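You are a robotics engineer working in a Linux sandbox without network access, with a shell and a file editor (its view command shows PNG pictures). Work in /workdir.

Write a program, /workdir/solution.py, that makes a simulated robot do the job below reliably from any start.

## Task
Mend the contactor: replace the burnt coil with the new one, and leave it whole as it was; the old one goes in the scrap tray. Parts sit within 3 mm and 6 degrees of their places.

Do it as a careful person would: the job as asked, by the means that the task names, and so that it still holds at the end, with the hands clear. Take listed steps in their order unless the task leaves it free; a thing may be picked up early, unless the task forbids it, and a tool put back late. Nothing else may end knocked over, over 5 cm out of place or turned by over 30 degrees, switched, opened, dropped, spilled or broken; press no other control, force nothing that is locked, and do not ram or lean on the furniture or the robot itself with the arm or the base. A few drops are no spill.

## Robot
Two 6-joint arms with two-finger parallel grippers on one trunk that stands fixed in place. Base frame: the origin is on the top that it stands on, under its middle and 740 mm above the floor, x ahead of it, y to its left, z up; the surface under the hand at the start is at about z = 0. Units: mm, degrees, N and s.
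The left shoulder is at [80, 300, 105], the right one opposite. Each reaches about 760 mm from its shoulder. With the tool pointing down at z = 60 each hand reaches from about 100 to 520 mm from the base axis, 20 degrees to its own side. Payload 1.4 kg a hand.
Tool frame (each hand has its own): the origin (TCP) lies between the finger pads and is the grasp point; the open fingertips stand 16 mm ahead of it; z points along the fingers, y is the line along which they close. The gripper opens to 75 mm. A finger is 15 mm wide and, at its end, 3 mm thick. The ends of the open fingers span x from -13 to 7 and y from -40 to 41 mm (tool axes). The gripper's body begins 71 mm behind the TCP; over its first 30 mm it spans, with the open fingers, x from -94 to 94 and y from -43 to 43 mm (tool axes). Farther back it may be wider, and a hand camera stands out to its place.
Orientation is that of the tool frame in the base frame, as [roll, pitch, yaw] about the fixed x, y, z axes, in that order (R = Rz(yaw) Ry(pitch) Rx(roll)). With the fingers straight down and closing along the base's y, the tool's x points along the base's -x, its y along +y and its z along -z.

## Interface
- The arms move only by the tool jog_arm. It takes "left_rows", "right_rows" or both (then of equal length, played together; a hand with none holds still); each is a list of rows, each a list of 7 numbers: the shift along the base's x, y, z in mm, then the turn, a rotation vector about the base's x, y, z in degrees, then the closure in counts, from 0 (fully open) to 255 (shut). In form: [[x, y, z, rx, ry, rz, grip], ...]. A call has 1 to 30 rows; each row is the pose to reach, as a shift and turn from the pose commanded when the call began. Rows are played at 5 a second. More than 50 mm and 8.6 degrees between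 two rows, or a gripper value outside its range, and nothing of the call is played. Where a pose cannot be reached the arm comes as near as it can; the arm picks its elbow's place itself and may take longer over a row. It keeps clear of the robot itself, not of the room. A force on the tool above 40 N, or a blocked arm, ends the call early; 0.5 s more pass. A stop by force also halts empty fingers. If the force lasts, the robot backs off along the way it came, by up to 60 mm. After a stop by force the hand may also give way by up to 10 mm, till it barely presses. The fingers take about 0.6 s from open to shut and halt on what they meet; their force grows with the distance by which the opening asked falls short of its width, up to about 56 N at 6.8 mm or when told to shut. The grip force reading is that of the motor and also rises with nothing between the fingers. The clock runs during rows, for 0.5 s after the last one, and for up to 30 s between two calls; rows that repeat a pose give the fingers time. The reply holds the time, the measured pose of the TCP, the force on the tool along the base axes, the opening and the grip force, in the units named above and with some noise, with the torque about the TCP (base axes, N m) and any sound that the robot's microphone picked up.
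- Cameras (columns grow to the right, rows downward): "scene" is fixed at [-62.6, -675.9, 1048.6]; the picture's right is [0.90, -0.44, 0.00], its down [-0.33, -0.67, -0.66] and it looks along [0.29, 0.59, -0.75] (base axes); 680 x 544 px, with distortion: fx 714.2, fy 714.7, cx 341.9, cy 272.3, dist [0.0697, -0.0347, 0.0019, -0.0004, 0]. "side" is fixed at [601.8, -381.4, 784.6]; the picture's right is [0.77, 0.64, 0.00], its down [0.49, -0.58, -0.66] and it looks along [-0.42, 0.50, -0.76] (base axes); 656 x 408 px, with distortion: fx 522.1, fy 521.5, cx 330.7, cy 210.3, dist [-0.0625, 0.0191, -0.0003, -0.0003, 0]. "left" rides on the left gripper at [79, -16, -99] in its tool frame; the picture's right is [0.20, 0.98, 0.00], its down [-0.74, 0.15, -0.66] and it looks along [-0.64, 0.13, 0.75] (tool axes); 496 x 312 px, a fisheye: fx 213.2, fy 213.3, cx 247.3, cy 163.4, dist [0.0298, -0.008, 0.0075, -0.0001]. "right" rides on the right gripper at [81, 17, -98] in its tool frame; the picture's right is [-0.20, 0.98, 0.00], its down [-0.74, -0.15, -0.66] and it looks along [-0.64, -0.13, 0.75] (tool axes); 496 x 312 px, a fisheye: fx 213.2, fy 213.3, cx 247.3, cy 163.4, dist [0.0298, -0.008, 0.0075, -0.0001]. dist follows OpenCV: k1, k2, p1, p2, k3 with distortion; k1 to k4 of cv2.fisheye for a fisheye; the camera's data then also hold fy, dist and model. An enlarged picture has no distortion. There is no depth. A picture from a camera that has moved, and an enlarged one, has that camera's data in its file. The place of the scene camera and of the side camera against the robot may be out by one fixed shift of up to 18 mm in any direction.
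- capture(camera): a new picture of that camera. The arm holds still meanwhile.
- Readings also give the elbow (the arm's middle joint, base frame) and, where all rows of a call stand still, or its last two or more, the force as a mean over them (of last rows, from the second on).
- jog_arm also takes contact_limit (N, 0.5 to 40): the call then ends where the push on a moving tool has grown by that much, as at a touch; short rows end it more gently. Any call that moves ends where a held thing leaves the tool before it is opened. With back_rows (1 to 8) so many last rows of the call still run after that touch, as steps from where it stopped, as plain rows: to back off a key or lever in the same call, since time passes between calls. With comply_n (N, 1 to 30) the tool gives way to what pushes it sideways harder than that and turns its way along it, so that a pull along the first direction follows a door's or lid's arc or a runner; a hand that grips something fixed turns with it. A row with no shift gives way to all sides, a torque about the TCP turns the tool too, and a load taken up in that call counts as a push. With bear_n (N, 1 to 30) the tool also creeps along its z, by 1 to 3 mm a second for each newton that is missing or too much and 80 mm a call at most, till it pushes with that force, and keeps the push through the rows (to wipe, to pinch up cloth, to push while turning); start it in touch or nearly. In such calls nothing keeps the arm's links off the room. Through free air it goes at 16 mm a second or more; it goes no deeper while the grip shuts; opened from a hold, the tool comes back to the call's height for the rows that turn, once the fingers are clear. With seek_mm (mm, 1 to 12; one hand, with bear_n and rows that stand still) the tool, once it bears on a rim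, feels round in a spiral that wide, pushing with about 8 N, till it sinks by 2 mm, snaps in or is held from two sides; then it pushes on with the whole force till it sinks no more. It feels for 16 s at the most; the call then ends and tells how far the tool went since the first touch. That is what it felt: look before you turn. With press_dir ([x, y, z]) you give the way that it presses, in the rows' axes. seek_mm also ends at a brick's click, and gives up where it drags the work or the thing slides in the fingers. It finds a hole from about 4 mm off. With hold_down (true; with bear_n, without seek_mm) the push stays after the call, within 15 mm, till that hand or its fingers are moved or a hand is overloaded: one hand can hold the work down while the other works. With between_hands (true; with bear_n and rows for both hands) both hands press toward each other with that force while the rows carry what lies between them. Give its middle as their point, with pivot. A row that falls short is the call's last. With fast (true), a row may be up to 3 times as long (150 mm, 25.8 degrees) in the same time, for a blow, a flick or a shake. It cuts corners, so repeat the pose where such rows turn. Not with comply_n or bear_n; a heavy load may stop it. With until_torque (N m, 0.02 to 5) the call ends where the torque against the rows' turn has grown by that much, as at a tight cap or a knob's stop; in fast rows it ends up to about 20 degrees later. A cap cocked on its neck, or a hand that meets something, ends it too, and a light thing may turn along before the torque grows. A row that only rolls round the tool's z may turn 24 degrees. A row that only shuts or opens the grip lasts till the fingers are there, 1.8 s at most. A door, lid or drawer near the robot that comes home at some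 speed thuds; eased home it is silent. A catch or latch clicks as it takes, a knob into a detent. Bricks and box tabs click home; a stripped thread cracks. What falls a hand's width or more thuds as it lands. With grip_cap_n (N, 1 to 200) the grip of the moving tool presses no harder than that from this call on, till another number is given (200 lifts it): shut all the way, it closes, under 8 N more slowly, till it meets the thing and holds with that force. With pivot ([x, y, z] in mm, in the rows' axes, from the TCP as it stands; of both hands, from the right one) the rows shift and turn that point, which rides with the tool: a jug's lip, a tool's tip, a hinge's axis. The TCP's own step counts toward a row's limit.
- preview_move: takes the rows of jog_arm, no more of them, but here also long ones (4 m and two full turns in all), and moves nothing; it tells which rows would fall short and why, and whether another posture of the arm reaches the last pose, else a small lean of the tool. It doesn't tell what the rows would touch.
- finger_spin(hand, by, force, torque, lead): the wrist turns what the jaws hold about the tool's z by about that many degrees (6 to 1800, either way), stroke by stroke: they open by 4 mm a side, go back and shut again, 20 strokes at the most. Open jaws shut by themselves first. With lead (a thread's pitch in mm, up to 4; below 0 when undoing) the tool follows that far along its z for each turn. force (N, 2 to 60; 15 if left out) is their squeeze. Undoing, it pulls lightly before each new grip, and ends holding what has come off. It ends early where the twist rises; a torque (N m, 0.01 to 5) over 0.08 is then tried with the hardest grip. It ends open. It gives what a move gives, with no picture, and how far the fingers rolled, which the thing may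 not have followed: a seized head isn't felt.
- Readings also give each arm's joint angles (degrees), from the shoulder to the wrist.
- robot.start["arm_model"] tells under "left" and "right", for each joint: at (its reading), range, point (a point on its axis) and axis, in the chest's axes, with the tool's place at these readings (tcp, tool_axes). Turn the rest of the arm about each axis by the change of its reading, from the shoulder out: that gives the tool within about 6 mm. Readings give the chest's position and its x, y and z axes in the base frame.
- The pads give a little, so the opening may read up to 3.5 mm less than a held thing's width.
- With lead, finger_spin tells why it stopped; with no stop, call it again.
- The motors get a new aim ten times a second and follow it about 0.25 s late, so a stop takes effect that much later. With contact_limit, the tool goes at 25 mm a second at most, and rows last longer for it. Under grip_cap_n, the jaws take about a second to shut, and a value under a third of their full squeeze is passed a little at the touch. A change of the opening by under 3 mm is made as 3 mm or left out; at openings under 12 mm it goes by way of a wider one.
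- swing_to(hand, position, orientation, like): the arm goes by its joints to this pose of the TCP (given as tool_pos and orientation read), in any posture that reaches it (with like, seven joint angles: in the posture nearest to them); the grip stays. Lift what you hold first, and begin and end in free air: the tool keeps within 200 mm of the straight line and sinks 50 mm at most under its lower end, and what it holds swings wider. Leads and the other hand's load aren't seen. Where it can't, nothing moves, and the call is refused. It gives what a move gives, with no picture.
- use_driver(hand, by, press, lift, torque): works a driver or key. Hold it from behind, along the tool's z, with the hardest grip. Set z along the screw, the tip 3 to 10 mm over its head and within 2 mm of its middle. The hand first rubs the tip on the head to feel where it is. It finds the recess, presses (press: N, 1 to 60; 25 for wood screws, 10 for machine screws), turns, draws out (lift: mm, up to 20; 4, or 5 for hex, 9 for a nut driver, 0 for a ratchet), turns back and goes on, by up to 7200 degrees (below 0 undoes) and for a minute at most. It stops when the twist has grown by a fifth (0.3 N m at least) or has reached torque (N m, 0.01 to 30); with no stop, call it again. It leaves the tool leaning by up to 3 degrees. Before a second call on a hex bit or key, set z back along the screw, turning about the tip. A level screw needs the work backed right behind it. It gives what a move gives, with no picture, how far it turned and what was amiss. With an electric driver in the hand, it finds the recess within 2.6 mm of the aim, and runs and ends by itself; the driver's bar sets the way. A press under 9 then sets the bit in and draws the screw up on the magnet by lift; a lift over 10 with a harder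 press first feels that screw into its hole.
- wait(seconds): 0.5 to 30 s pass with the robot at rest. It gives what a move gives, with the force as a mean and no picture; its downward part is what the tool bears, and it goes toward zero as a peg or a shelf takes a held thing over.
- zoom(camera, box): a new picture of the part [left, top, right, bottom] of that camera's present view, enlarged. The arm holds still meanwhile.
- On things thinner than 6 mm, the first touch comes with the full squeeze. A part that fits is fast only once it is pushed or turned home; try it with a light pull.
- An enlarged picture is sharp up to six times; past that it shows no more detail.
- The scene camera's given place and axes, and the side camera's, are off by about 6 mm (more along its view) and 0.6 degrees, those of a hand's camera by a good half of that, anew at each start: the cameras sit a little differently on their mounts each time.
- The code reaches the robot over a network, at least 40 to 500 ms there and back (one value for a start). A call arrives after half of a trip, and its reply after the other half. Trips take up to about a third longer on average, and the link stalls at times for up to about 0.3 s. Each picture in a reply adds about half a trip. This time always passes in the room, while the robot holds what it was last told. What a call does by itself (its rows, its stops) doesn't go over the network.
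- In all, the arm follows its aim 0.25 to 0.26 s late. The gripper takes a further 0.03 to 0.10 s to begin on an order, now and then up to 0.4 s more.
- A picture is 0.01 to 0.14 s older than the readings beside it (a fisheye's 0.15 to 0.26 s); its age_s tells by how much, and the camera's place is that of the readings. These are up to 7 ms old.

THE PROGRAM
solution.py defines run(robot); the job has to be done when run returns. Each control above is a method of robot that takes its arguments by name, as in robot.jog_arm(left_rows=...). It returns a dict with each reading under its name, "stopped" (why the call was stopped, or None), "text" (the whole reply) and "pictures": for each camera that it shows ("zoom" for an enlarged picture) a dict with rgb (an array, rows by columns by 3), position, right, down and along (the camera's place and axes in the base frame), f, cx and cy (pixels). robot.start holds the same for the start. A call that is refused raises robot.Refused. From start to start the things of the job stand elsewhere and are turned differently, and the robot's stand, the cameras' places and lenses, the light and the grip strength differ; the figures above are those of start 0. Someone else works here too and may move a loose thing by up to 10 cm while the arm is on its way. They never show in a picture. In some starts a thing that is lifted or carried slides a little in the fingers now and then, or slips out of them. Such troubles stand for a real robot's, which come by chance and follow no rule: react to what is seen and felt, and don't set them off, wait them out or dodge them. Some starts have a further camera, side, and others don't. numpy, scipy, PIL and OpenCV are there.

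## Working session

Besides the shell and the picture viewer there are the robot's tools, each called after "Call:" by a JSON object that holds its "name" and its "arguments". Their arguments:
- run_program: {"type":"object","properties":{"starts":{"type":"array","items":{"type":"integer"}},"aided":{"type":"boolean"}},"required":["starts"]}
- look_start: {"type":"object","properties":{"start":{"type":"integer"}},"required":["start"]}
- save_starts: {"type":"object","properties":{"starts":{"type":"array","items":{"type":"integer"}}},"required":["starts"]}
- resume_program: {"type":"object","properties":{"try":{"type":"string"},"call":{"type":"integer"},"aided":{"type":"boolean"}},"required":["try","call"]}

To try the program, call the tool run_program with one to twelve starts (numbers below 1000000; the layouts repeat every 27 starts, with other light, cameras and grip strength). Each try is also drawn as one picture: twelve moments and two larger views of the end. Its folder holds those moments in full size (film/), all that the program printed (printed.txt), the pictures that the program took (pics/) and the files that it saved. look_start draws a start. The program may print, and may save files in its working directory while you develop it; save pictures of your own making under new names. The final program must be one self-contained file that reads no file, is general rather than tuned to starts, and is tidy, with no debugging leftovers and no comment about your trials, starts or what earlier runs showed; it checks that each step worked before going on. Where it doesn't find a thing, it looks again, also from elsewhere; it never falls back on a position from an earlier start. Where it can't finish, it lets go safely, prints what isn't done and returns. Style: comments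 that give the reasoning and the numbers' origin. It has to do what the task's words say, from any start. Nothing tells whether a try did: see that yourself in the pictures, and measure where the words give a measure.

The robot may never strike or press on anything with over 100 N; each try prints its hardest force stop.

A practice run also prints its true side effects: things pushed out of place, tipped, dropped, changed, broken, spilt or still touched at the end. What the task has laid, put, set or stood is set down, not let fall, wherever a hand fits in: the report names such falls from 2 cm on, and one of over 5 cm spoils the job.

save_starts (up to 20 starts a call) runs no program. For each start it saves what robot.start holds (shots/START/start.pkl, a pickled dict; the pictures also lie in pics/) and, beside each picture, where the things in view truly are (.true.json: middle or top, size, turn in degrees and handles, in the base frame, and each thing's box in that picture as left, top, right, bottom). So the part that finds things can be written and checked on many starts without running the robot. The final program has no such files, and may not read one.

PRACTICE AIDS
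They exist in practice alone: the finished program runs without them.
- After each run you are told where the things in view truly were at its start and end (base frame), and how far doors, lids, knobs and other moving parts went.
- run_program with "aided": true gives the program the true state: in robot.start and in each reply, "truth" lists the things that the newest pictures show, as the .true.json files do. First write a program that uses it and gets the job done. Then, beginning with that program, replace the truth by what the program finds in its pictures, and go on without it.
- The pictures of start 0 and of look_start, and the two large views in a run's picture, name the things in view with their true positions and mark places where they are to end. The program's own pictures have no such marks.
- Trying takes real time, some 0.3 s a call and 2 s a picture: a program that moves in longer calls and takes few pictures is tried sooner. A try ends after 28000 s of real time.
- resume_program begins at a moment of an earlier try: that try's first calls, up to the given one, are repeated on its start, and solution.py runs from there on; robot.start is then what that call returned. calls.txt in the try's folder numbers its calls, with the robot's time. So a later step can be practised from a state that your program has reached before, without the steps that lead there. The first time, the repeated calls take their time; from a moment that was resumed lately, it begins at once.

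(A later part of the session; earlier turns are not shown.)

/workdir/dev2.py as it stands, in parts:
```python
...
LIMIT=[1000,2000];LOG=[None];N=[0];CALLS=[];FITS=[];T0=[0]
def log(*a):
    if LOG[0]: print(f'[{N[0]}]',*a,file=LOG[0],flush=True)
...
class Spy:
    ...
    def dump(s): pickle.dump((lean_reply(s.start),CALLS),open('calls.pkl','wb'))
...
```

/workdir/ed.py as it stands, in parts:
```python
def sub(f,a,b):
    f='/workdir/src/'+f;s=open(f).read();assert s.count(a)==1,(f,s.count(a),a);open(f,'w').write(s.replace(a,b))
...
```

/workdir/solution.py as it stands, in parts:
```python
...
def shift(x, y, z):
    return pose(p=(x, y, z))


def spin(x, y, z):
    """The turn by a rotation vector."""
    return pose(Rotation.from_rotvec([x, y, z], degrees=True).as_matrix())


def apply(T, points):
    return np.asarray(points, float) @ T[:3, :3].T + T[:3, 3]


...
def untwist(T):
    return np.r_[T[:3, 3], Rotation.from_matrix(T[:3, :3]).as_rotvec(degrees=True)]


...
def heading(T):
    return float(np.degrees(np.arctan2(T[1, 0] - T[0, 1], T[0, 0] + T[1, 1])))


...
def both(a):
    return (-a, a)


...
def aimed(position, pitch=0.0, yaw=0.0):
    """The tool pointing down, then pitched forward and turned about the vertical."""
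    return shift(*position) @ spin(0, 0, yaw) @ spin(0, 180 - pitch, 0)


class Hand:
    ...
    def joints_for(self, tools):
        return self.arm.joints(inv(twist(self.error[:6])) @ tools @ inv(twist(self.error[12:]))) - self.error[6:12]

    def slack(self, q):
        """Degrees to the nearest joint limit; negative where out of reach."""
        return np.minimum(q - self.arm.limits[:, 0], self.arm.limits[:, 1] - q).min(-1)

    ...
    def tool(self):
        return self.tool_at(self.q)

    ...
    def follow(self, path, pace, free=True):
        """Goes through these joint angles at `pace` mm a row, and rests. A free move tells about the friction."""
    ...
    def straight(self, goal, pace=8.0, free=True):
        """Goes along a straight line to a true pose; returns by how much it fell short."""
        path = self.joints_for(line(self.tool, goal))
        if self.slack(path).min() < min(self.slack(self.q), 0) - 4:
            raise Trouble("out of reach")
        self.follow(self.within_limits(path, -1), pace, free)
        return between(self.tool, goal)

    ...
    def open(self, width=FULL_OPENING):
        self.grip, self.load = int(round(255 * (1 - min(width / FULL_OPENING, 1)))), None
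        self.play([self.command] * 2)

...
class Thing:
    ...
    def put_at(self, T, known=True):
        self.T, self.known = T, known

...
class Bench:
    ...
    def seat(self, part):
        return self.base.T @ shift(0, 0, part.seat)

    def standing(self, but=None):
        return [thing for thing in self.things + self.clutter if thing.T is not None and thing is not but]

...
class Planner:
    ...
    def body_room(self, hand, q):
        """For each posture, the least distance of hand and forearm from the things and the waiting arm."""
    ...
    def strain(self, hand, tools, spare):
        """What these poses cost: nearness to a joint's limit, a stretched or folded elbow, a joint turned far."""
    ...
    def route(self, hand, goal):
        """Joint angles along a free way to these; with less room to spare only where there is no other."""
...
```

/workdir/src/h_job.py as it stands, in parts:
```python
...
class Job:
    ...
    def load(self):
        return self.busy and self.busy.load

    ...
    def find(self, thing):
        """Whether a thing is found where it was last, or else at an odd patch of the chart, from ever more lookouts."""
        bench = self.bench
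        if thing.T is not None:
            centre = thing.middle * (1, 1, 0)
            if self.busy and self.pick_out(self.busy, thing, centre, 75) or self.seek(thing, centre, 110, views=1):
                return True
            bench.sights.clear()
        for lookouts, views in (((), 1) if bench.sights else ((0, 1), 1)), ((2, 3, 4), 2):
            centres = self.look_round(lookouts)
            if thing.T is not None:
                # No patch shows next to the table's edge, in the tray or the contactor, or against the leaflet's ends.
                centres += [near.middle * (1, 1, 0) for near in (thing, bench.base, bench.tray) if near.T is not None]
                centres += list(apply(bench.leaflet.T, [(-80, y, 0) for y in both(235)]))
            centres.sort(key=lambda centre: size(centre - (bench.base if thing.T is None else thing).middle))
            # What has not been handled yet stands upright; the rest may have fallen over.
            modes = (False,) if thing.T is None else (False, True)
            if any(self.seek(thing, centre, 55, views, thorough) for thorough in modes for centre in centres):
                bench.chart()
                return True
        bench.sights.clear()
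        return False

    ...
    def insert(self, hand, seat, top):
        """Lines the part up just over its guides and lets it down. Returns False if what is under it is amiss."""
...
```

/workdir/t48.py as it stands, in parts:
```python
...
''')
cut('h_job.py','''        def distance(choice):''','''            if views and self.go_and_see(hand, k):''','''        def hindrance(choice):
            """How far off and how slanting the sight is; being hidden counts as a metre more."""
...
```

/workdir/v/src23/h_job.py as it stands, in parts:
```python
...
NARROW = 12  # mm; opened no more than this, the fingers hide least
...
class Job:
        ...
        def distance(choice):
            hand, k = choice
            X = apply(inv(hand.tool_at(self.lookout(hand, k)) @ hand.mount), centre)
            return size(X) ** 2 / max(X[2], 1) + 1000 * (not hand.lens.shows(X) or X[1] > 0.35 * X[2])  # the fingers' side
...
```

```bash
cd /workdir && cat v/drill.py; cat dev2.py; cat ed.py build.py
```

```text
import sys;sys.path.insert(0,'/workdir')
from dev2 import *
import zlib
def hook(robot):
    rng=np.random.default_rng(zlib.crc32(robot.start['text'].encode())+SEED)
    name=rng.choice(WHICH);nth=[int(rng.integers(2)) if name in('cover','carrier','spring') else 0];frac=rng.uniform(0.15,0.7)
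    carry=Job.carry
    def c(self,hand,q):
        if hand.load.name==name:
            nth[0]-=1
            if nth[0]==-1:
                path=self.planner.route(hand,q);hand.follow(path[:int(frac*len(path))+1],14)
                log('!! DRILL drop',name,untwist(hand.tool@hand.hold).round());print('DRILL drop',name,(hand.tool@hand.hold)[:3,3].round())
                hand.grip=int(255*(1-min((hand.width+12)/75,1)));hand.play([hand.command]*3);hand.grip=255;hand.play([hand.command]*8)
                raise Trouble('drill')
        return carry(self,hand,q)
    Job.carry=c;return carry
def run(robot):
    spy=Spy(robot);LIMIT[:]=[1100,2600];carry=hook(robot)
    try: Job(spy).run()
    except End: print('CUT by the dev watchdog')
    finally: Job.carry=carry;spy.dump();log('real',time.time()-spy.t0,'cpu',time.process_time())
SEED=1;WHICH=['carrier']*3+['cover']*2+['spring','new coil']
import sys,pickle,time,os,glob;sys.path.insert(0,'/workdir')
import lib
from lib import *
from dv import draw,mont,load,plot
np.set_printoptions(precision=2,suppress=True,linewidth=220)
LIMIT=[1000,2000];LOG=[None];N=[0];CALLS=[];FITS=[];T0=[0]
def log(*a):
    if LOG[0]: print(f'[{N[0]}]',*a,file=LOG[0],flush=True)
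NAMES={id(getattr(lib,n)):n for n in 'BASE COVER CARRIER NEW_COIL OLD_COIL SPRING TRAY WHOLE'.split()}
def lean_reply(r):
    r=dict(r);r['pictures']={k:{a:b for a,b in p.items() if a!='rgb'} for k,p in r.get('pictures',{}).items()};return r
class Spy:
    def __init__(s,rb):
        s.rb,s.start,s.Refused=rb,rb.start,rb.Refused;LOG[0]=open('log.txt','w');s.t0=time.time()
    def __getattr__(s,name):
        f=getattr(s.rb,name)
        def g(**k):
            if N[0]>LIMIT[0] or time.time()-s.t0>LIMIT[1]: raise End()
            try: r=f(**k)
            except s.Refused as e: log('!! REFUSED',name,e,str(k)[:300]);raise
            N[0]+=1;CALLS.append((name,k,lean_reply(r)));T0[0]=r.get('time',T0[0])
            extra=[l for l in r['text'].split('\n') if 'sound' in l or 'hear' in l]
            if r['stopped'] or extra: log(f'!! {name}',r['stopped'],extra)
            return r
        return g
    def dump(s): pickle.dump((lean_reply(s.start),CALLS),open('calls.pkl','wb'))
class End(BaseException): pass
class Replay:
    class Refused(Exception): pass
    def __init__(s,d,until=10**9,out=None):
        s.start,s.calls=pickle.load(open(d+'/calls.pkl','rb'));s.until=until;N[0]=0;LOG[0]=out;FITS.clear()
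        rd=lambda f:cv2.imread(f)[:,:,::-1].copy()
        for c,p in s.start['pictures'].items(): p['rgb']=rd(f'{d}/pics/000_{c}.png')
        s.files=[f for f in sorted(glob.glob(d+'/pics/*.png'),key=lambda f:int(os.path.basename(f).split('_')[0])) if '/000_' not in f];s.rd=rd
    def __getattr__(s,name):
        def g(**k):
            if N[0]>=min(len(s.calls),s.until) or s.calls[N[0]][0]!=name: raise End()
            r=lean_reply(s.calls[N[0]][2]);N[0]+=1
            for p in r['pictures'].values(): p['rgb']=s.rd(s.files.pop(0))
            return r
        return g
KEEP=[False]
_fit=Fit.__init__
def fit(self,view,shape,guess,spread,others=(),about=np.eye(4),wide=1):
    _fit(self,view,shape,guess,spread,others,about,wide)
    n=NAMES.get(id(shape),'fingers')
    log(f'    fit {n} q={self.quality:.2f} n={self.count} f={view.f:.0f} d={untwist(inv(guess)@self.T).round(1)}')
    if KEEP[0]: FITS.append(dict(call=N[0],name=n,view=view,shape=shape,guess=guess,T=self.T,q=self.quality,spread=spread,about=about,wide=wide,others=others))
Fit.__init__=fit
def show(f,scale=1,guess=False):
    im=draw(f['view'],[(f['shape'],f['guess' if guess else 'T'])],scale,f['others'])
    cv2.putText(im,f"{f['call']} {f['name']} {f['q']:.2f}",(4,16),0,.55,(0,0,255),2);return im
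def chartpic(b,name=None):
    im=np.zeros(b.bare.shape+(3,),np.uint8);im[b.bare]=(180,120,60)
    for t in b.standing():
        m=t.distance(CELLS+(0,0,max(2,t.T[2,3]+1)))<0
        im[m]=im[m]//2+np.array((0,0,120) if t.name=='something' else (0,120,0),np.uint8)
    im=cv2.resize(im[::-1,::-1],None,fx=2,fy=2,interpolation=cv2.INTER_NEAREST)
    if name: cv2.imwrite(name,im)
    return im
def wrap(cls,name,after=None):
    f=getattr(cls,name)
    def g(self,*a,**k):
        d=' '.join(getattr(x,'name',x) if hasattr(x,'name') or isinstance(x,str) else '' for x in a)
        if not after: log(f'> {name} {d} t={T0[0]}')
        try: r=f(self,*a,**k)
        except Trouble as e:
            if not getattr(e,'seen',0): e.seen=1;log(f'!! TROUBLE in {name}: {e}')
            raise
        if after: log(after(self,r,*a,**k))
        return r
    setattr(cls,name,g)
for n in 'way_round shove take put find insert set_down press recover survey steer unload pick_out tip_in'.split(): wrap(Job,n)
def _st(h,r,goal,pace=0,free=0): return f'  straight {h.name[0]} to {goal[:3,3].round(1)} short {r.round(1)} F {h.force} w {h.width}'
wrap(Hand,'straight',_st);wrap(Hand,'nudge',lambda h,r,g,p:f'  nudge z {g[2,3]:.1f} short {between(h.tool,g).round(1)} F {h.force} fr {h.friction[:,1:3].ravel().round(1)}')
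wrap(Hand,'lower',lambda h,r,most,push=0:f'  lower {most:.1f} held={r} z {(h.tool@h.hold)[2,3]:.1f} F {h.force}')
wrap(Hand,'bear',lambda h,r,f:f'  bear {f.round(1)} z {h.tool[2,3]:.1f} lean {lean(h.tool@h.hold):.1f} F {h.force} M {h.reply[h.name+"_ft_torque"]}')
wrap(Hand,'feel_round',lambda h,r:f'  feel z {(h.tool@h.hold)[2,3]:.1f}')
wrap(Hand,'shut',lambda h,r,f:f'  shut w {h.width}')
wrap(Planner,'shoving',lambda p,r,part:r and f'  shoving {r[0].name} q={r[0].joints_for(r[1]).round()} at {r[1][:3,3].round()} rise {r[2]} by {r[3][:3,3].round()}')
wrap(Planner,'taking',lambda p,r,moves:r and f'  taking {r[1].name} {r[0].name} q={r[1].joints_for(r[0].T@r[2]).round()} grasp={untwist(r[2]@spin(0,180,0)).round()} w={r[3]} {tuple(map(int,r[4]))}')
wrap(Planner,'leaving',lambda p,r,h,place:f'  leaving {r[0]} {untwist(r[1]).round()} q={h.joints_for(r[1]@inv(h.hold)).round()} hold={untwist(inv(h.hold)@spin(0,180,0)).round(1)}')
wrap(Planner,'route',lambda p,r,h,q:f'  route {h.name} n={len(r)} top={h.tool_at(r)[:,2,3].max():.0f}')
_is=Job.is_in
def is_in(self,part,place):
    r=_is(self,part,place)
    if place=='seat' and part.known and N[0]!=getattr(part,'ln',0) and not setattr(part,'ln',N[0]) and size(part.T[:2,3]-self.bench.base.T[:2,3])<20: log(f'  in seat {part.name} {r}',untwist(inv(part.like(self.bench.seat(part),part.T))@part.T).round(1))
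    return r
Job.is_in=is_in
_gb=lib.gap_between
def gb(*a):
    r=_gb(*a);log(f'    gap {r[0]:.2f} {r[1]:.2f}');return r
lib.gap_between=gb
wrap(Hand,'rise',lambda h,r,z:f'  rise to {z:.1f} got {h.tool[2,3]:.1f} slack {h.slack(h.q):.1f}')
wrap(Planner,'lacking',lambda p,r,h:f'  lacking {r}')
wrap(Job,'carry',lambda j,r,h,q:f'  carry {r}')

_cr=Bench.coil_reversed
def cr(self,hand):
    z=hand.zoom;keep=[]
    hand.zoom=lambda p:keep.append(z(p)) or keep[0]
    r=_cr(self,hand);del hand.zoom
    view=keep[0];T=inv(view.T)@self.new.T;facing=-T[:3,2]@T[:3,3]/size(T[:3,3])
    X=apply(T,[(x,y,28*(facing>0)) for x in (-2,0,2) for y in (-20.3,20.3)])
    scene=hand.in_front()+[(shape,inv(view.T)@place) for shape,place in self.scene(but=self.new)]
    uv=view.pixels(X[trace(scene,X/X[:,2:])[0]>X[:,2]])
    red,_,blue=view.smooth[tuple(np.rint(uv[view.inside(uv)]).astype(int).T[::-1])].T
    log(f'  reversed {r} facing {facing:.2f} ratio {(blue/(red+1)).round(2)}');return r
Bench.coil_reversed=cr
wrap(Hand,'pull_out',lambda h,r,z:f'  pull_out {r}')
def sub(f,a,b):
    f='/workdir/src/'+f;s=open(f).read();assert s.count(a)==1,(f,s.count(a),a);open(f,'w').write(s.replace(a,b))
def cut(f,a,b,new):
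    """replaces from marker a up to marker b"""
    f='/workdir/src/'+f;s=open(f).read();assert s.count(a)==1,(f,s.count(a),a);i=s.index(a);j=s.index(b,i+1) if b else len(s);open(f,'w').write(s[:i]+new+s[j:])
import glob,sys
txt=''.join(open(f).read() for f in sorted(glob.glob('/workdir/src/*.py')))
open('/workdir/lib.py','w').write(txt)
if len(sys.argv)>1: open('/workdir/solution.py','w').write(txt.rstrip()+'\n')
```

```bash
cd /workdir && cat src/g_planner.py
```

```text
# ----------------------------------------------------------------------------------------------
# Planning: which hand, which grasp, where to set a part down, and the way there.
# ----------------------------------------------------------------------------------------------

FREE_AIR = 12  # mm between a hand, or its load, and anything else before it may leave its upright path
SPARE = 1.5  # mm and degrees that a plan keeps in reserve, as a part never sits in the fingers quite as planned
CRUISE = 48  # mm over the table in between: that clears the tray and the coils wherever they have been moved
HEADINGS = range(0, 360, 30)  # in which a part may be set down
SHOVE = 60  # mm by which a part that cannot be gripped is pushed: half of the gripper's width, and some to spare

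# The upright path to a grasp: how far the hand must rise from it, empty and loaded, and how wide it can open.
Column = namedtuple("Column", "empty loaded opening")
# Where a part may go: poses, their costs, and a test of a pose's index that is too slow to make for all.
Goals = namedtuple("Goals", "place poses costs suits", defaults=[lambda k: True])


def hand_balls(side):
    """Centres and radii of balls that fill the gripper's body, the camera on its stick and the wrist."""
    return np.array([(x, y, -77, 10) for x in range(-88, 3, 18) for y in (-38, -13, 13, 38)]
                    + [(x, y, -96, 20) for x in (-76, -44, -12) for y in (-26, 26)]
                    + [(30, -5 * side, -92, 12), (55, -11 * side, -95, 12), (79, -16 * side, -99, 20)]
                    + [(-44, 0, z, 45) for z in (-130, -170, -210, -250)], float)


class Planner:
    def __init__(self, bench, hands):
        self.bench, self.hands = bench, hands
        self.random = np.random.default_rng(0)
        self.mishaps = []  # where the tool was at each trouble since a part last got to its place

    def room(self, points, but=None):
        """Each point's distance from the table and the things."""
        return np.minimum(self.bench.clearance(points, but), points[..., 2])

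    def body_room(self, hand, q):
        """For each posture, the least distance of hand and forearm from the things and the waiting arm."""
        balls = hand_balls(hand.side)
        forearm = carried(twist(hand.error[:6]) @ hand.arm.links(q)[2], np.linspace(*hand.arm.points[2:4], 6))
        centres = np.concatenate([carried(hand.tool_at(q), balls[:, :3]), forearm], axis=1)
        # The waiting arm takes up two corners of the table: one for its foot and elbow, one for its hand.
        waiting = np.min([np.maximum(centres[..., 0] - x, y + hand.side * centres[..., 1])
                          for x, y in ((140, 200), (200, 335))], axis=0)
        return (np.minimum(self.room(centres), waiting) - np.r_[balls[:, 3], [50] * 6]).min(1)

    def finger_room(self, tools, width, but, spare):
        """The fingers' least room in each pose. Their roots need more: a turn by 2 degrees moves them by 4 mm."""
        points = finger_points(round(width))
        return (self.room(carried(tools, points), but) - 3 * spare * (points[:, 2] < -44)).min(1)

    def strain(self, hand, tools, spare):
        """What these poses cost: nearness to a joint's limit, a stretched or folded elbow, a joint turned far."""
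        q = hand.joints_for(tools)
        slack, elbow = hand.slack(q), q[..., 2]
        cost = (np.maximum(10 - slack, 0) / 3 + np.maximum(80 - elbow, 0) / 7 + np.maximum(elbow - 115, 0) / 5
                + np.maximum(q[..., 0] - 55, 0) / 8 + (q[..., 5] / 60) ** 2 + ((q[..., 4] - 90) / 40) ** 2)
        # The next plan should not be the one that has just failed: not within 40 mm and 20 degrees of it.
        for T in self.mishaps:
            apart = ((tools - T) ** 2 * (4, 4, 4, 40.0 ** -2)).sum((1, 2))
            cost += 8 * np.exp(-apart) + self.random.random(cost.shape)
        return np.where(slack > 1.5 + spare, cost, np.inf)

    def column(self, hand, part, T, grasp, width, spare):
        """The Column for this grasp of the part at T; None where it is blocked or out of reach."""
        lifts = np.arange(0, 135, 5)
        tools = np.array([raised(T @ grasp, lift) for lift in lifts])
        tools = tools[:np.cumprod(np.isfinite(self.strain(hand, tools, spare))).sum()]
        if len(tools) < 3:
            return None
        was, part.T = part.T, T
        try:
            body = self.body_room(hand, hand.joints_for(tools))
            if body[0] < 2 + 2 * spare:
                return None
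            shut = self.finger_room(tools, width, part, spare)
            load = self.room(carried(tools, apply(inv(grasp), part.skin)), part).min(1)
            # 10 mm free on each side of the part, or less where something stands near.
            for opening in (round(min(width + gap, FULL_OPENING)) for gap in (20, 13, 8)):
                wide = self.finger_room(tools, opening, part, spare)
                span = np.vstack([np.linspace((0, -opening / 2, 16), (0, opening / 2, 16), 9), finger_points(opening)])
                over = part.distance(carried(tools, span)).min(1)
                tops = [np.min(rooms, axis=0) >= FREE_AIR for rooms in ((body, wide, over), (body, shut, load))]
                way = slice(0, max(top.argmax() for top in tops) + 1)
                if (all(top.any() for top in tops) and body[way].min() >= 2 + 2 * spare
                        and min(wide[way].min(), shut[way].min()) >= 0.8 + spare / 2):
                    return Column(*(lifts[top.argmax()] for top in tops), opening)
        finally:
            part.T = was
        return None

    @staticmethod
    def downward(part, T):
        """Indices of the grasps that come from above, within 55 degrees, close about level and end over its foot."""
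        tools = T @ part.grasps
        over = tools[:, 2] @ (-1.5, 0, 16, 1) > apply(T, part.shape.hull)[:, 2].min() + 3
        return np.flatnonzero((tools[:, 2, 2] < -0.57) & (np.abs(tools[:, 2, 1]) < 0.57) & over)

    def spots(self, part):
        """Places of bare mat with room for the part and the fingers, and what each costs."""
        bench, radius = self.bench, size((part.shape.high - part.shape.low)[:2]) / 2
        bare = CELL * cv2.distanceTransform(np.pad(bench.bare, 1).astype(np.uint8), cv2.DIST_L2, 5)[1:-1, 1:-1]
        points = CELLS[::6, ::6][(bare[::6, ::6] > radius + 12) & (CELLS[::6, ::6, 0] < 520)]
        gap = bench.clearance(points + (0, 0, 4), but=part) - radius
        offset = apply(inv(bench.base.T), points)
        # Close by, but not crowded, and not where the camera hangs while a hand is in the contactor.
        cost = (np.linalg.norm(offset, axis=1) / 60 + np.maximum(80 - gap, 0) / 12
                + 4 * ((np.abs(offset[:, 1]) < 90) & (offset[:, 0] > -220)) + np.maximum(offset[:, 0] - 30, 0) / 30)
        return points[gap > 25], cost[gap > 25]

    def goals(self, part, place, lies):
        """Goals for the part in its seat, or in one of these lies in the tray or on the table."""
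        if place == "seat":
            turns = np.arange(0, 360, part.symmetry)
            # Even the round spring goes back as it was, where that is no trouble.
            return Goals(place, np.array([self.bench.seat(part) @ spin(0, 0, turn) for turn in turns]),
                         part.round * np.minimum(turns, 360 - turns) / 20)
        if place == "tray":
            points, costs = apply(self.bench.tray.T, [(x, 0, TRAY_FLOOR) for x in (0, 30, -30)]), np.array([0, 3, 3])
        else:
            points, costs = self.spots(part)
        headed = np.array([spin(0, 0, turn) @ lie for lie in lies for turn in HEADINGS])
        poses = np.tile(headed, (len(points), 1, 1))
        poses[:, :3, 3] += np.repeat(points, len(headed), axis=0)
        return Goals(place, poses, np.repeat(costs, len(headed)))

    def destination(self, hand, part, grasp, width, goals, spare):
        """The cheapest of these goals that the hand reaches with this grasp, as (cost, pose, column), or None."""
        possible = np.flatnonzero(np.isfinite(goals.costs) & (goals.poses[:, 2] @ grasp[:, 2] < -0.57))
        if len(possible):
            costs = goals.costs[possible] + self.strain(hand, goals.poses[possible] @ grasp, spare)
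            for k in np.argsort(costs)[:min(np.isfinite(costs).sum(), 30)]:
                T = goals.poses[possible[k]]
                column = goals.suits(possible[k]) and self.column(hand, part, T, grasp, width, spare)
                if column:
                    return costs[k] + (width + 20 - column.opening) / 4, T, column
        return None

    def stops(self, part, rests, onward, slanted=False):
        """Goals on the table, in these rests, from which one new grasp takes the part to the onward goals."""
        settled, grips, strains = self.goals(part, "table", rests), [], []
        for hand, rest in product(self.hands, rests):
            for k in self.random.permutation(self.downward(part, rest))[:60 // len(rests)]:
                if self.destination(hand, part, part.grasps[k], part.widths[k], onward, SPARE):
                    grips.append((hand, part.grasps[k], part.widths[k]))
                    strains.append(self.strain(hand, settled.poses @ part.grasps[k], SPARE) + part.awkward[k])
        strains = np.array(strains + [np.full(len(settled.poses), np.inf)])
        lies = [(lie, k) for k, rest in enumerate(rests) for lie in [rest] + slanted * part.toppling(rest)]
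        released = self.goals(part, "table", [lie for lie, _ in lies])
        # For each released pose, the index of the one in which it settles.
        ends = np.arange(len(settled.poses)).reshape(-1, len(rests), len(HEADINGS))[:, [k for _, k in lies]].ravel()

        @lru_cache(maxsize=None)
        def suits(k):
            return any(self.column(grips[j][0], part, settled.poses[k], *grips[j][1:], SPARE)
                       for j in np.argsort(strains[:, k])[:6] if np.isfinite(strains[j, k]))
        return Goals("table", released.poses, released.costs + strains.min(0)[ends], lambda k: suits(ends[k]))

    def stages(self, part, T, place):
        """Where a part that lies as in T may go next, best first: to its place, or to a stop on the way."""
        upright, lie = part.rests[:1], max(part.rests, key=lambda rest: rest[2, :3] @ T[2, :3])
        final = self.goals(part, place, upright)
        yield final
        if lean(T) < 45:
            if place != "table":
                yield self.stops(part, upright, final)
            return
        # A fallen part is stood up by quarter turns, after a stop that gives it the heading for that.
        # The hand reaches farther when it leans, so spots come first from which the part can also be taken upright.
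        for aim in dict.fromkeys((place, "table")) if lean(T) <= 120 else ():
            yield self.stops(part, upright, self.goals(part, aim, upright), slanted=True)
        standing = self.goals(part, "table", upright + part.toppling(upright[0]))
        yield standing
        if place == "tray":
            yield self.goals(part, place, [lie])
        if lean(T) > 120:
            # From its head it goes by way of a side; not the carrier's corners, which have under 2 mm of footing.
            sides = [rest for rest in part.rests if 60 < lean(rest) < 120 and part.footing(rest) > 2.5]
            standing = self.stops(part, sides, standing, slanted=True)
            yield standing
        yield self.stops(part, [lie], standing)
        if 120 < lean(lie) < 170:  # aslant, it may offer no grasp for that turn till it is set right on its head
            yield self.stops(part, [max(part.rests, key=lean)], standing)

    def best_grip(self, part, place, spare):
        """The hand and grasp with which the part comes nearest to its place, as (hand, grasp, width, column)."""
        usable = self.downward(part, part.T)
        choices = [(cost + part.awkward[k], hand, part.grasps[k], part.widths[k]) for hand in self.hands
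                   for k, cost in zip(usable, self.strain(hand, part.T @ part.grasps[usable], spare)) if cost < np.inf]
        choices.sort(key=lambda choice: choice[0])

        @lru_cache(maxsize=None)
        def column(k):
            return self.column(choices[k][1], part, part.T, *choices[k][2:], spare)
        for goals in self.stages(part, part.T, place) if any(map(column, range(len(choices)))) else ():
            found = []
            for k, (cost, hand, grasp, width) in enumerate(choices[:200]):
                end = column(k) and self.destination(hand, part, grasp, width, goals, spare)
                if end:
                    found.append((cost + end[0] + (width + 20 - column(k).opening) / 4, k))
                if len(found) == 8:
                    break
            if found:
                k = min(found)[1]
                return *choices[k][1:], column(k)
        return None

    def taking(self, moves):
        """The first of these moves, each (part, place), that can be made: the part with its best grip, or None."""
        for (part, place), spare in product(moves, (SPARE, 0.3)):
            grip = self.best_grip(part, place, spare)
            if grip:
                return part, *grip
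        return None

    def ways_out(self, part):
        """Directions in which the part can slide towards a free spot; first those that bring it most room."""
        skin, (x, y, _), rooms = apply(part.T, part.skin), (self.spots(part)[0] - part.middle).T, {}
        for turn in np.unique(np.round(np.degrees(np.arctan2(y, x)) / 15) % 24) * 15:
            way = apply(spin(0, 0, turn), (1, 0, 0))
            room = self.bench.clearance(skin + np.linspace(0, SHOVE * way, 11)[:, None], part).min(1)
            if room.min() > min(room[0], 3) - 2:
                rooms[tuple(way)] = min(room[-1], 40) - size(part.middle + SHOVE * way - self.bench.base.middle) / 10
        return np.array(sorted(rooms, key=rooms.get, reverse=True))

    def shoving(self, part):
        """How to push the part out into the open, as (hand, pose behind it, rise over that, shift), or None.

        The fingertips push towards its middle, so that it does not spin, and as low as they can: over the
        table, over the contactor's plate or, though that may tip it, over the tray's rim.
        """
        fingers, lifts = finger_points(NARROW), np.arange(0, 135, 5)
        slants = [aimed((0, 0, 0), pitch, yaw) @ spin(roll, 0, 0) @ shift(0, 0, -fingers[:, 2].max())
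                  for pitch, yaw, roll in product((0, 15, 30, 45), range(-120, 121, 30), (0, 25, -25))]
        slants = np.array([raised(T, -apply(T, fingers)[:, 2].min()) for T in slants])

        def room(hand, tools, but=None):
            tips, body = self.room(carried(tools, fingers), but).min(1), self.body_room(hand, hand.joints_for(tools))
            return np.where(np.isfinite(self.strain(hand, tools, SPARE)), np.minimum(tips, body), 0)
        heights = [height for height in (7, 15, 40) if height < part.heights.max() - 4]
        for height, way, back, hand in product(heights, self.ways_out(part), (15, 25), self.hands):
            behind = part.middle - np.outer(np.arange(80), way)
            start = behind[(part.distance(behind) > back).argmax()]
            starts, push = shift(*start[:2], height) @ slants, shift(*(SHOVE + back - 8) * way)
            costs = self.strain(hand, starts, SPARE) + self.strain(hand, push @ starts, SPARE)
            for start in starts[np.argsort(costs)[:np.isfinite(costs).sum()]]:
                if room(hand, start[None])[0] > 3 and room(hand, line(start, push @ start), part).min() > 3:
                    over = room(hand, np.array([raised(start, lift) for lift in lifts]))
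                    top = (over >= FREE_AIR).argmax()
                    if top and over[:top].min() > 3:
                        return hand, start, lifts[top], push
        return None

    def leaving(self, hand, place):
        """Where the hand takes its load, as (place, pose, column)."""
        part = hand.load
        stages = [self.stages(part, hand.tool @ hand.hold, aim) for aim in dict.fromkeys((place, "table"))]
        # One that has turned too far in the fingers for all that is laid down in any way.
        for goals in chain(*stages, [self.goals(part, "table", part.rests)]):
            end = self.destination(hand, part, inv(hand.hold), hand.width, goals, 0)
            if end:
                return goals.place, *end[1:]
        raise Trouble(f"there is no place for the {part.name}")

    def lacking(self, hand):
        """How far a hand must still rise to be in free air, give or take what its readings are off by."""
        lifts = np.arange(0, 135, 3)
        room = self.room(carried(np.array([raised(hand.tool, lift) for lift in lifts]), hand.skin)).min(1)
        return lifts[(room > FREE_AIR - 4).argmax()]

    def route(self, hand, goal):
        """Joint angles along a free way to these; with less room to spare only where there is no other."""
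        points = hand.skin

        def measure(q):
            tools = hand.tool_at(q)
            X = carried(tools, points)
            return tools[:, :3, 3], np.minimum(self.room(X).min(1), self.body_room(hand, q)), X[..., 2].min(1)
        ends = np.array([hand.q, goal])
        ends_at, ends_room, ends_low = measure(ends)
        for comfort in (1, 0.5, 0):
            def free(q):
                """Away from both ends the way keeps 25 mm of room, as the arm cuts corners, and its height."""
                at, room, low = measure(q)
                away = comfort * np.linalg.norm(at[:, None] - ends_at, axis=2)
                aside = comfort * np.linalg.norm((at[:, None] - ends_at)[..., :2], axis=2)
                least_room = np.minimum((np.minimum(ends_room, FREE_AIR) - 2 + away / 5).min(1), 10 + 15 * comfort)
                least_low = np.minimum((ends_low - 3 + aside).min(1), comfort * np.clip(ends_low[1] - 3, CRUISE, 100))
                return (room >= least_room) & (low >= least_low)
            path = self.search(hand, ends, free)
            if path is not None:
                return path
        raise Trouble("no free way")

    @staticmethod
    def search(hand, ends, free):
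        """A short and low path between two postures, or None.

        Postures above and beside the direct way are the nodes of a graph. Its shortest path is checked,
        and blocked legs are struck out till one is free.
        """
        def leg(a, b):
            """1.5 degrees of a joint move the tool by about 10 mm."""
            return np.linspace(a, b, int(np.abs(b - a).max() / 1.5) + 2)[1:]
        if free(leg(*ends)).all():
            return leg(*ends)
        direct = hand.tool_at(np.linspace(*ends, 7))
        rises = np.array([0, 20, 40, 60, 80, 105, 135, 170, 220])
        heights = np.r_[direct[:, 2, 3].min() + rises, direct[[0, -1], 2, 3] + 15]
        offsets = [(0, 0), (60, 0), (-60, 0), (0, 60), (0, -60), (-60, 100 * hand.side)]
        tools = np.array([shift(x, y, z - T[2, 3]) @ T for T in direct for z in heights for x, y in offsets])
        q = hand.within_limits(np.vstack([ends, hand.joints_for(tools)]), 2)
        nodes = np.vstack([ends, q[free(q)]])
        at = hand.tool_at(nodes)[:, :3, 3]
        length = np.linalg.norm(at[:, None] - at, axis=2) + np.linalg.norm(nodes[:, None] - nodes, axis=2)
        # What is carried high falls far if it slips. Legs join neighbours only, so that most of them are free.
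        cost = 10 + length * (1 + (at[:, None, 2] + at[:, 2]) / 300)
        cost[length > 60 + length[0, 1] / 4] = np.inf
        checked = set()
        for _ in range(200):
            towards_goal, way = dijkstra(cost, indices=1, return_predecessors=True)[1], [0]
            if towards_goal[0] < 0:
                break
            while way[-1] != 1:
                way.append(towards_goal[way[-1]])
            for a, b in set(zip(way, way[1:])) - checked:
                if free(leg(nodes[a], nodes[b])).all():
                    checked.add((a, b))
                else:
                    cost[a, b] = cost[b, a] = np.inf
            if checked.issuperset(zip(way, way[1:])):
                return np.vstack([leg(nodes[a], nodes[b]) for a, b in zip(way, way[1:])])
        return None
```

```bash
cd /workdir && python3 - <<'E'
from ed import *
sub('h_job.py','''                # No patch shows next to the table's edge, in the tray or the contactor, or against the leaflet's ends.
                centres += [near.middle * (1, 1, 0) for near in (thing, bench.base, bench.tray) if near.T is not None]
                centres += list(apply(bench.leaflet.T, [(-80, y, 0) for y in both(235)]))
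''','''                # No patch shows next to the table's edge, in the tray or the contactor, or against the leaflet.
                # The leaflet's front is left for the second round, as the drawings there can mislead.
                centres += [near.middle * (1, 1, 0) for near in (thing, bench.base, bench.tray) if near.T is not None]
                ends, front = [(-80, y, 0) for y in both(235)], [(-110, y, 0) for y in range(-160, 161, 80)]
                centres += list(apply(bench.leaflet.T, ends + front if views > 1 else ends))
''')
E
python3 build.py; awk 'length>120' src/*.py
cat > v/drill2.py <<'E'
import sys;sys.path.insert(0,'/workdir')
from dev2 import *
def hook(robot):
    carry=Job.carry;done=[]
    def c(self,hand,q):
        if hand.load.name=='spring' and not done:
            done.append(1);L=self.bench.leaflet.T;best=None
            for y,pitch,yaw in product(range(-180,181,30),(30,40,50),range(-45,46,15)):
                T=aimed(apply(L,(-116,y,26)),pitch,yaw);qq=hand.joints_for(T)
                if hand.slack(qq)<6 or self.planner.body_room(hand,qq[None])[0]<6: continue
                if min(t.distance(T[None,:3,3])[0] for t in self.bench.standing() if t is not self.bench.leaflet)<50: continue
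                A=shift(*apply(spin(0,0,heading(L)),(-35,0,35)))@T
                cost=self.planner.strain(hand,np.array([T,A]),1).sum()
                if best is None or cost<best[0]: best=cost,T,A
            if best and np.isfinite(best[0]):
                hand.follow(self.planner.route(hand,hand.joints_for(best[2])),14);hand.straight(best[1],free=False)
                log('!! DRILL drop',untwist(hand.tool@hand.hold).round());print('DRILL drop',(hand.tool@hand.hold)[:3,3].round())
                part=hand.load;hand.open(45);hand.straight(best[2],free=False);hand.open(NARROW)
                part.put_at(self.bench.seat(part),known=False)
                return False
        return carry(self,hand,q)
    Job.carry=c;return carry
def run(robot):
    spy=Spy(robot);LIMIT[:]=[1100,2600];carry=hook(robot)
    try: Job(spy).run()
    except End: print('CUT by the dev watchdog')
    finally: Job.carry=carry;spy.dump();log('real',time.time()-spy.t0,'cpu',time.process_time())
E
cp v/drill2.py solution.py
```

```text
(no output)
```

Call:
{"name": "run_program", "arguments": {"starts": [1026,1000,1003,1009,1015,1021]}}

```text
start 1026: the program ran to its end; ended at 1736 s after 724 calls; force stops 0; side effects: none; picture: runs/062_start1026/film.png
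truly, at the start (base frame, mm): new coil middle [371.0, 173.0, 16.0], turned 78.0 degrees; contactor cover middle [300.0, 80.0, 69.0], turned -90.0 degrees; scrap tray top [285.0, -127.0, 3.0], turned -109.0 degrees; scrap tray middle [285.0, -127.0, 18.0], turned -109.0 degrees; leaflet middle [567.0, 107.0, 133.0], turned -88.0 degrees; green coil middle [150.0, -380.0, 25.0], turned 9.0 degrees
truly, at the end (base frame, mm): new coil middle [300.0, 80.0, 36.0], turned 90.0 degrees; return spring middle [465.0, 28.0, 10.0], turned -51.0 degrees; contact carrier middle [340.0, 294.0, 25.0], turned -88.0 degrees; contactor cover middle [341.0, 433.0, 45.0], turned -59.0 degrees; burnt coil middle [283.0, -124.0, 20.0], turned -149.0 degrees; scrap tray top [285.0, -127.0, 3.0], turned -109.0 degrees; green coil middle [150.0, -380.0, 25.0], turned 9.0 degrees; scrap tray middle [285.0, -127.0, 18.0], turned -109.0 degrees
DRILL drop [475.  82.   8.]
Giving up (no way is found for the spring). Not done: spring into its seat, carrier into its seat, cover into its seat.

start 1000: the program ran to its end; ended at 618 s after 324 calls; force stops 0; side effects: none; picture: runs/062_start1000/film.png
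truly, at the start (base frame, mm): new coil middle [133.0, -31.0, 16.0], turned 52.0 degrees; contactor cover middle [250.0, -20.0, 69.0], turned -90.0 degrees; scrap tray top [269.0, -176.0, 3.0], turned -88.0 degrees; scrap tray middle [269.0, -176.0, 18.0], turned -88.0 degrees; leaflet middle [485.0, -103.0, 133.0], turned -88.0 degrees; green coil middle [100.0, -480.0, 25.0], turned 9.0 degrees
truly, at the end (base frame, mm): new coil middle [251.0, -21.0, 36.0], turned -90.0 degrees; contactor cover middle [250.0, -20.0, 69.0], turned -90.0 degrees; burnt coil middle [267.0, -177.0, 20.0], turned -30.0 degrees; scrap tray top [269.0, -176.0, 3.0], turned -88.0 degrees; green coil middle [100.0, -480.0, 25.0], turned 9.0 degrees; scrap tray middle [269.0, -176.0, 18.0], turned -88.0 degrees
DRILL drop [387. -32.   8.]
The contactor is mended, and the burnt coil is in the scrap tray.

start 1003: the program ran to its end; ended at 912 s after 501 calls; force stops 0; side effects: none; picture: runs/062_start1003/film.png
truly, at the start (base frame, mm): new coil middle [250.0, 79.0, 16.0], turned -160.0 degrees; contactor cover middle [300.0, -70.0, 69.0], turned -90.0 degrees; scrap tray top [468.0, -320.0, 3.0], turned -100.0 degrees; scrap tray middle [468.0, -320.0, 18.0], turned -100.0 degrees; leaflet middle [504.0, 12.0, 133.0], turned -99.0 degrees; green coil middle [150.0, -530.0, 25.0], turned 9.0 degrees
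truly, at the end (base frame, mm): new coil middle [301.0, -69.0, 36.0], turned 90.0 degrees; return spring middle [301.0, -70.0, 58.0], turned -99.0 degrees; contactor cover middle [300.0, -70.0, 69.0], turned -90.0 degrees; burnt coil middle [467.0, -321.0, 20.0], turned -92.0 degrees; scrap tray top [468.0, -320.0, 3.0], turned -100.0 degrees; green coil middle [150.0, -530.0, 25.0], turned 9.0 degrees; scrap tray middle [468.0, -320.0, 18.0], turned -100.0 degrees
DRILL drop [400.  77.  10.]
The contactor is mended, and the burnt coil is in the scrap tray.

start 1009: the program ran to its end; ended at 1138 s after 571 calls; force stops 0; side effects: none; picture: runs/062_start1009/film.png
truly, at the start (base frame, mm): new coil middle [200.0, 164.0, 16.0], turned 39.0 degrees; contactor cover middle [350.0, 130.0, 69.0], turned -90.0 degrees; scrap tray top [312.0, -106.0, 3.0], turned -123.0 degrees; green coil middle [200.0, -330.0, 25.0], turned 9.0 degrees; scrap tray middle [312.0, -106.0, 18.0], turned -123.0 degrees; leaflet middle [598.0, 149.0, 133.0], turned -84.0 degrees
truly, at the end (base frame, mm): new coil middle [351.0, 129.0, 36.0], turned -90.0 degrees; return spring middle [351.0, 130.0, 58.0], turned -98.0 degrees; contactor cover middle [350.0, 130.0, 69.0], turned -90.0 degrees; burnt coil middle [314.0, -104.0, 20.0], turned -151.0 degrees; green coil middle [200.0, -330.0, 25.0], turned 9.0 degrees; scrap tray middle [312.0, -106.0, 18.0], turned -123.0 degrees
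DRILL drop [492. 172.   6.]
The contactor is mended, and the burnt coil is in the scrap tray.

start 1015: the program ran to its end; ended at 1119 s after 510 calls; force stops 0; side effects: none; picture: runs/062_start1015/film.png
truly, at the start (base frame, mm): new coil middle [357.0, 138.0, 16.0], turned -105.0 degrees; contactor cover middle [350.0, -20.0, 69.0], turned -90.0 degrees; scrap tray top [464.0, -321.0, 3.0], turned -126.0 degrees; scrap tray middle [464.0, -321.0, 18.0], turned -126.0 degrees; leaflet middle [540.0, 108.0, 133.0], turned -85.0 degrees; green coil middle [200.0, -480.0, 25.0], turned 9.0 degrees
truly, at the end (base frame, mm): new coil middle [351.0, -19.0, 36.0], turned -90.0 degrees; return spring middle [351.0, -19.0, 58.0], turned -90.0 degrees; contact carrier middle [351.0, -19.0, 79.0], turned -90.0 degrees; contactor cover middle [350.0, -20.0, 69.0], turned -89.0 degrees; burnt coil middle [465.0, -321.0, 20.0], turned -89.0 degrees; scrap tray top [464.0, -321.0, 3.0], turned -126.0 degrees; green coil middle [200.0, -480.0, 25.0], turned 9.0 degrees; scrap tray middle [464.0, -321.0, 18.0], turned -126.0 degrees
DRILL drop [438. 130.   7.]
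The contactor is mended, and the burnt coil is in the scrap tray.

start 1021: the program ran to its end; ended at 1363 s after 693 calls; force stops 0; side effects: none; picture: runs/062_start1021/film.png
truly, at the start (base frame, mm): new coil middle [241.0, 107.0, 16.0], turned 104.0 degrees; contactor cover middle [300.0, -70.0, 69.0], turned -90.0 degrees; scrap tray top [409.0, -377.0, 3.0], turned -84.0 degrees; scrap tray middle [409.0, -377.0, 18.0], turned -84.0 degrees; leaflet middle [572.0, -55.0, 133.0], turned -94.0 degrees; green coil middle [150.0, -530.0, 25.0], turned 9.0 degrees
truly, at the end (base frame, mm): new coil middle [301.0, -70.0, 36.0], turned 90.0 degrees; return spring middle [301.0, -70.0, 58.0], turned -92.0 degrees; contact carrier middle [301.0, -69.0, 79.0], turned -90.0 degrees; contactor cover middle [300.0, -70.0, 69.0], turned -90.0 degrees; burnt coil middle [407.0, -376.0, 20.0], turned -91.0 degrees; scrap tray top [409.0, -377.0, 3.0], turned -84.0 degrees; green coil middle [150.0, -530.0, 25.0], turned 9.0 degrees; scrap tray middle [409.0, -377.0, 18.0], turned -84.0 degrees
DRILL drop [473. -97.   6.]
The contactor is mended, and the burnt coil is in the scrap tray.
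```

```bash
cd /workdir && cp v/final49.py solution.py; grep -E '^\[[0-9]+\] (>|!!|  shoving|  taking)' runs/062_start1026/log.txt | grep -v -E 'steer|pick_out|> find|set_down|insert' | sed -n 18,90p | cut -c1-170
```

```text
[278] > put left seat t=568.5
[300] > take spring seat t=594.7
[300] > way_round spring seat t=594.7
[323] > shove spring t=636.5
[323]   shoving left q=[ 12.  21. 115.   9.  54. -14.] at [462. 123.  23.] rise 20 by [ -0. -67.   0.]
[343] > take spring seat t=691.0
[343] > way_round spring seat t=691.0
[363] > shove spring t=734.6
[363]   shoving left q=[ 43.  27. 107.   6. 121.  52.] at [462.  -3.  23.] rise 35 by [ 0. 67.  0.]
[375] > take spring seat t=775.9
[375] > way_round spring seat t=775.9
[401] > shove spring t=836.0
[401]   shoving left q=[ 33.  27.  96.  34. 107. -26.] at [466. 117.  33.] rise 20 by [ -0. -67.   0.]
[413] > take spring seat t=881.4
[413] > way_round spring seat t=881.4
[439] > shove spring t=943.2
[439]   shoving left q=[ 38.  29.  98.  20. 107.  58.] at [464.  -4.  25.] rise 25 by [ 0. 67.  0.]
[450] > take spring seat t=981.9
[450] > way_round spring seat t=981.9
[476] > shove spring t=1040.7
[476]   shoving right q=[ 53.  55.  50.  57. 124. 103.] at [462. 111.  25.] rise 25 by [ -0. -67.   0.]
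[486] > take spring seat t=1071.8
[486] > way_round spring seat t=1071.8
[513] > shove spring t=1126.2
[513]   shoving left q=[ 40.  32.  93.  22. 108.  59.] at [465. -24.  25.] rise 15 by [ 0. 77.  0.]
[525] > take spring seat t=1165.4
[525] > way_round spring seat t=1165.4
[551] > shove spring t=1224.0
[551]   shoving left q=[ 34.  29.  93.  36. 107. -24.] at [467. 103.  33.] rise 20 by [ -0. -67.   0.]
[563] > take spring seat t=1269.6
[563] > way_round spring seat t=1269.6
[589] > shove spring t=1332.8
[589]   shoving left q=[ 39.  30.  94.  23. 107.  59.] at [466. -16.  33.] rise 20 by [ 0. 67.  0.]
[601] > take spring seat t=1377.0
[601] > way_round spring seat t=1377.0
[627] > shove spring t=1437.6
[627]   shoving left q=[ 35.  29.  93.  36. 107. -24.] at [466.  98.  33.] rise 20 by [ -0. -67.   0.]
[639] > take spring seat t=1484.2
[639] > way_round spring seat t=1484.2
[665] > shove spring t=1548.3
[665]   shoving left q=[ 46.  35.  88.  25. 122.  37.] at [465. -24.  30.] rise 25 by [ 0. 67.  0.]
[677] > take spring seat t=1593.7
[677] > way_round spring seat t=1593.7
[703] > shove spring t=1654.5
[703]   shoving right q=[ 51.  37.  90.   4. 106.  -4.] at [466.  94.  31.] rise 45 by [ -0. -67.   0.]
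[713] > take spring seat t=1692.4
[713] > way_round spring seat t=1692.4
[713] !! TROUBLE in way_round: no way is found for the spring
[713] > recover  t=1692.4
[714] > take spring seat t=1699.7
[714] > way_round spring seat t=1699.7
[714] !! TROUBLE in way_round: no way is found for the spring
[714] > recover  t=1699.7
[715] > take spring seat t=1703.0
[715] > way_round spring seat t=1703.0
[715] !! TROUBLE in way_round: no way is found for the spring
[715] > recover  t=1703.0
[716] > take spring seat t=1706.2
[716] > way_round spring seat t=1706.2
[716] !! TROUBLE in way_round: no way is found for the spring
[716] > recover  t=1706.2
[717] > take spring seat t=1709.5
[717] > way_round spring seat t=1709.5
[717] !! TROUBLE in way_round: no way is found for the spring
[717] > recover  t=1709.5
[718] > unload  t=1712.8
[718] > take spring seat t=1712.8
[718] > way_round spring seat t=1712.8
[718] !! TROUBLE in way_round: no way is found for the spring
[718] > recover  t=1712.8
[719] > unload  t=1716.1
[719] > take spring seat t=1716.1
[719] > way_round spring seat t=1716.1
```

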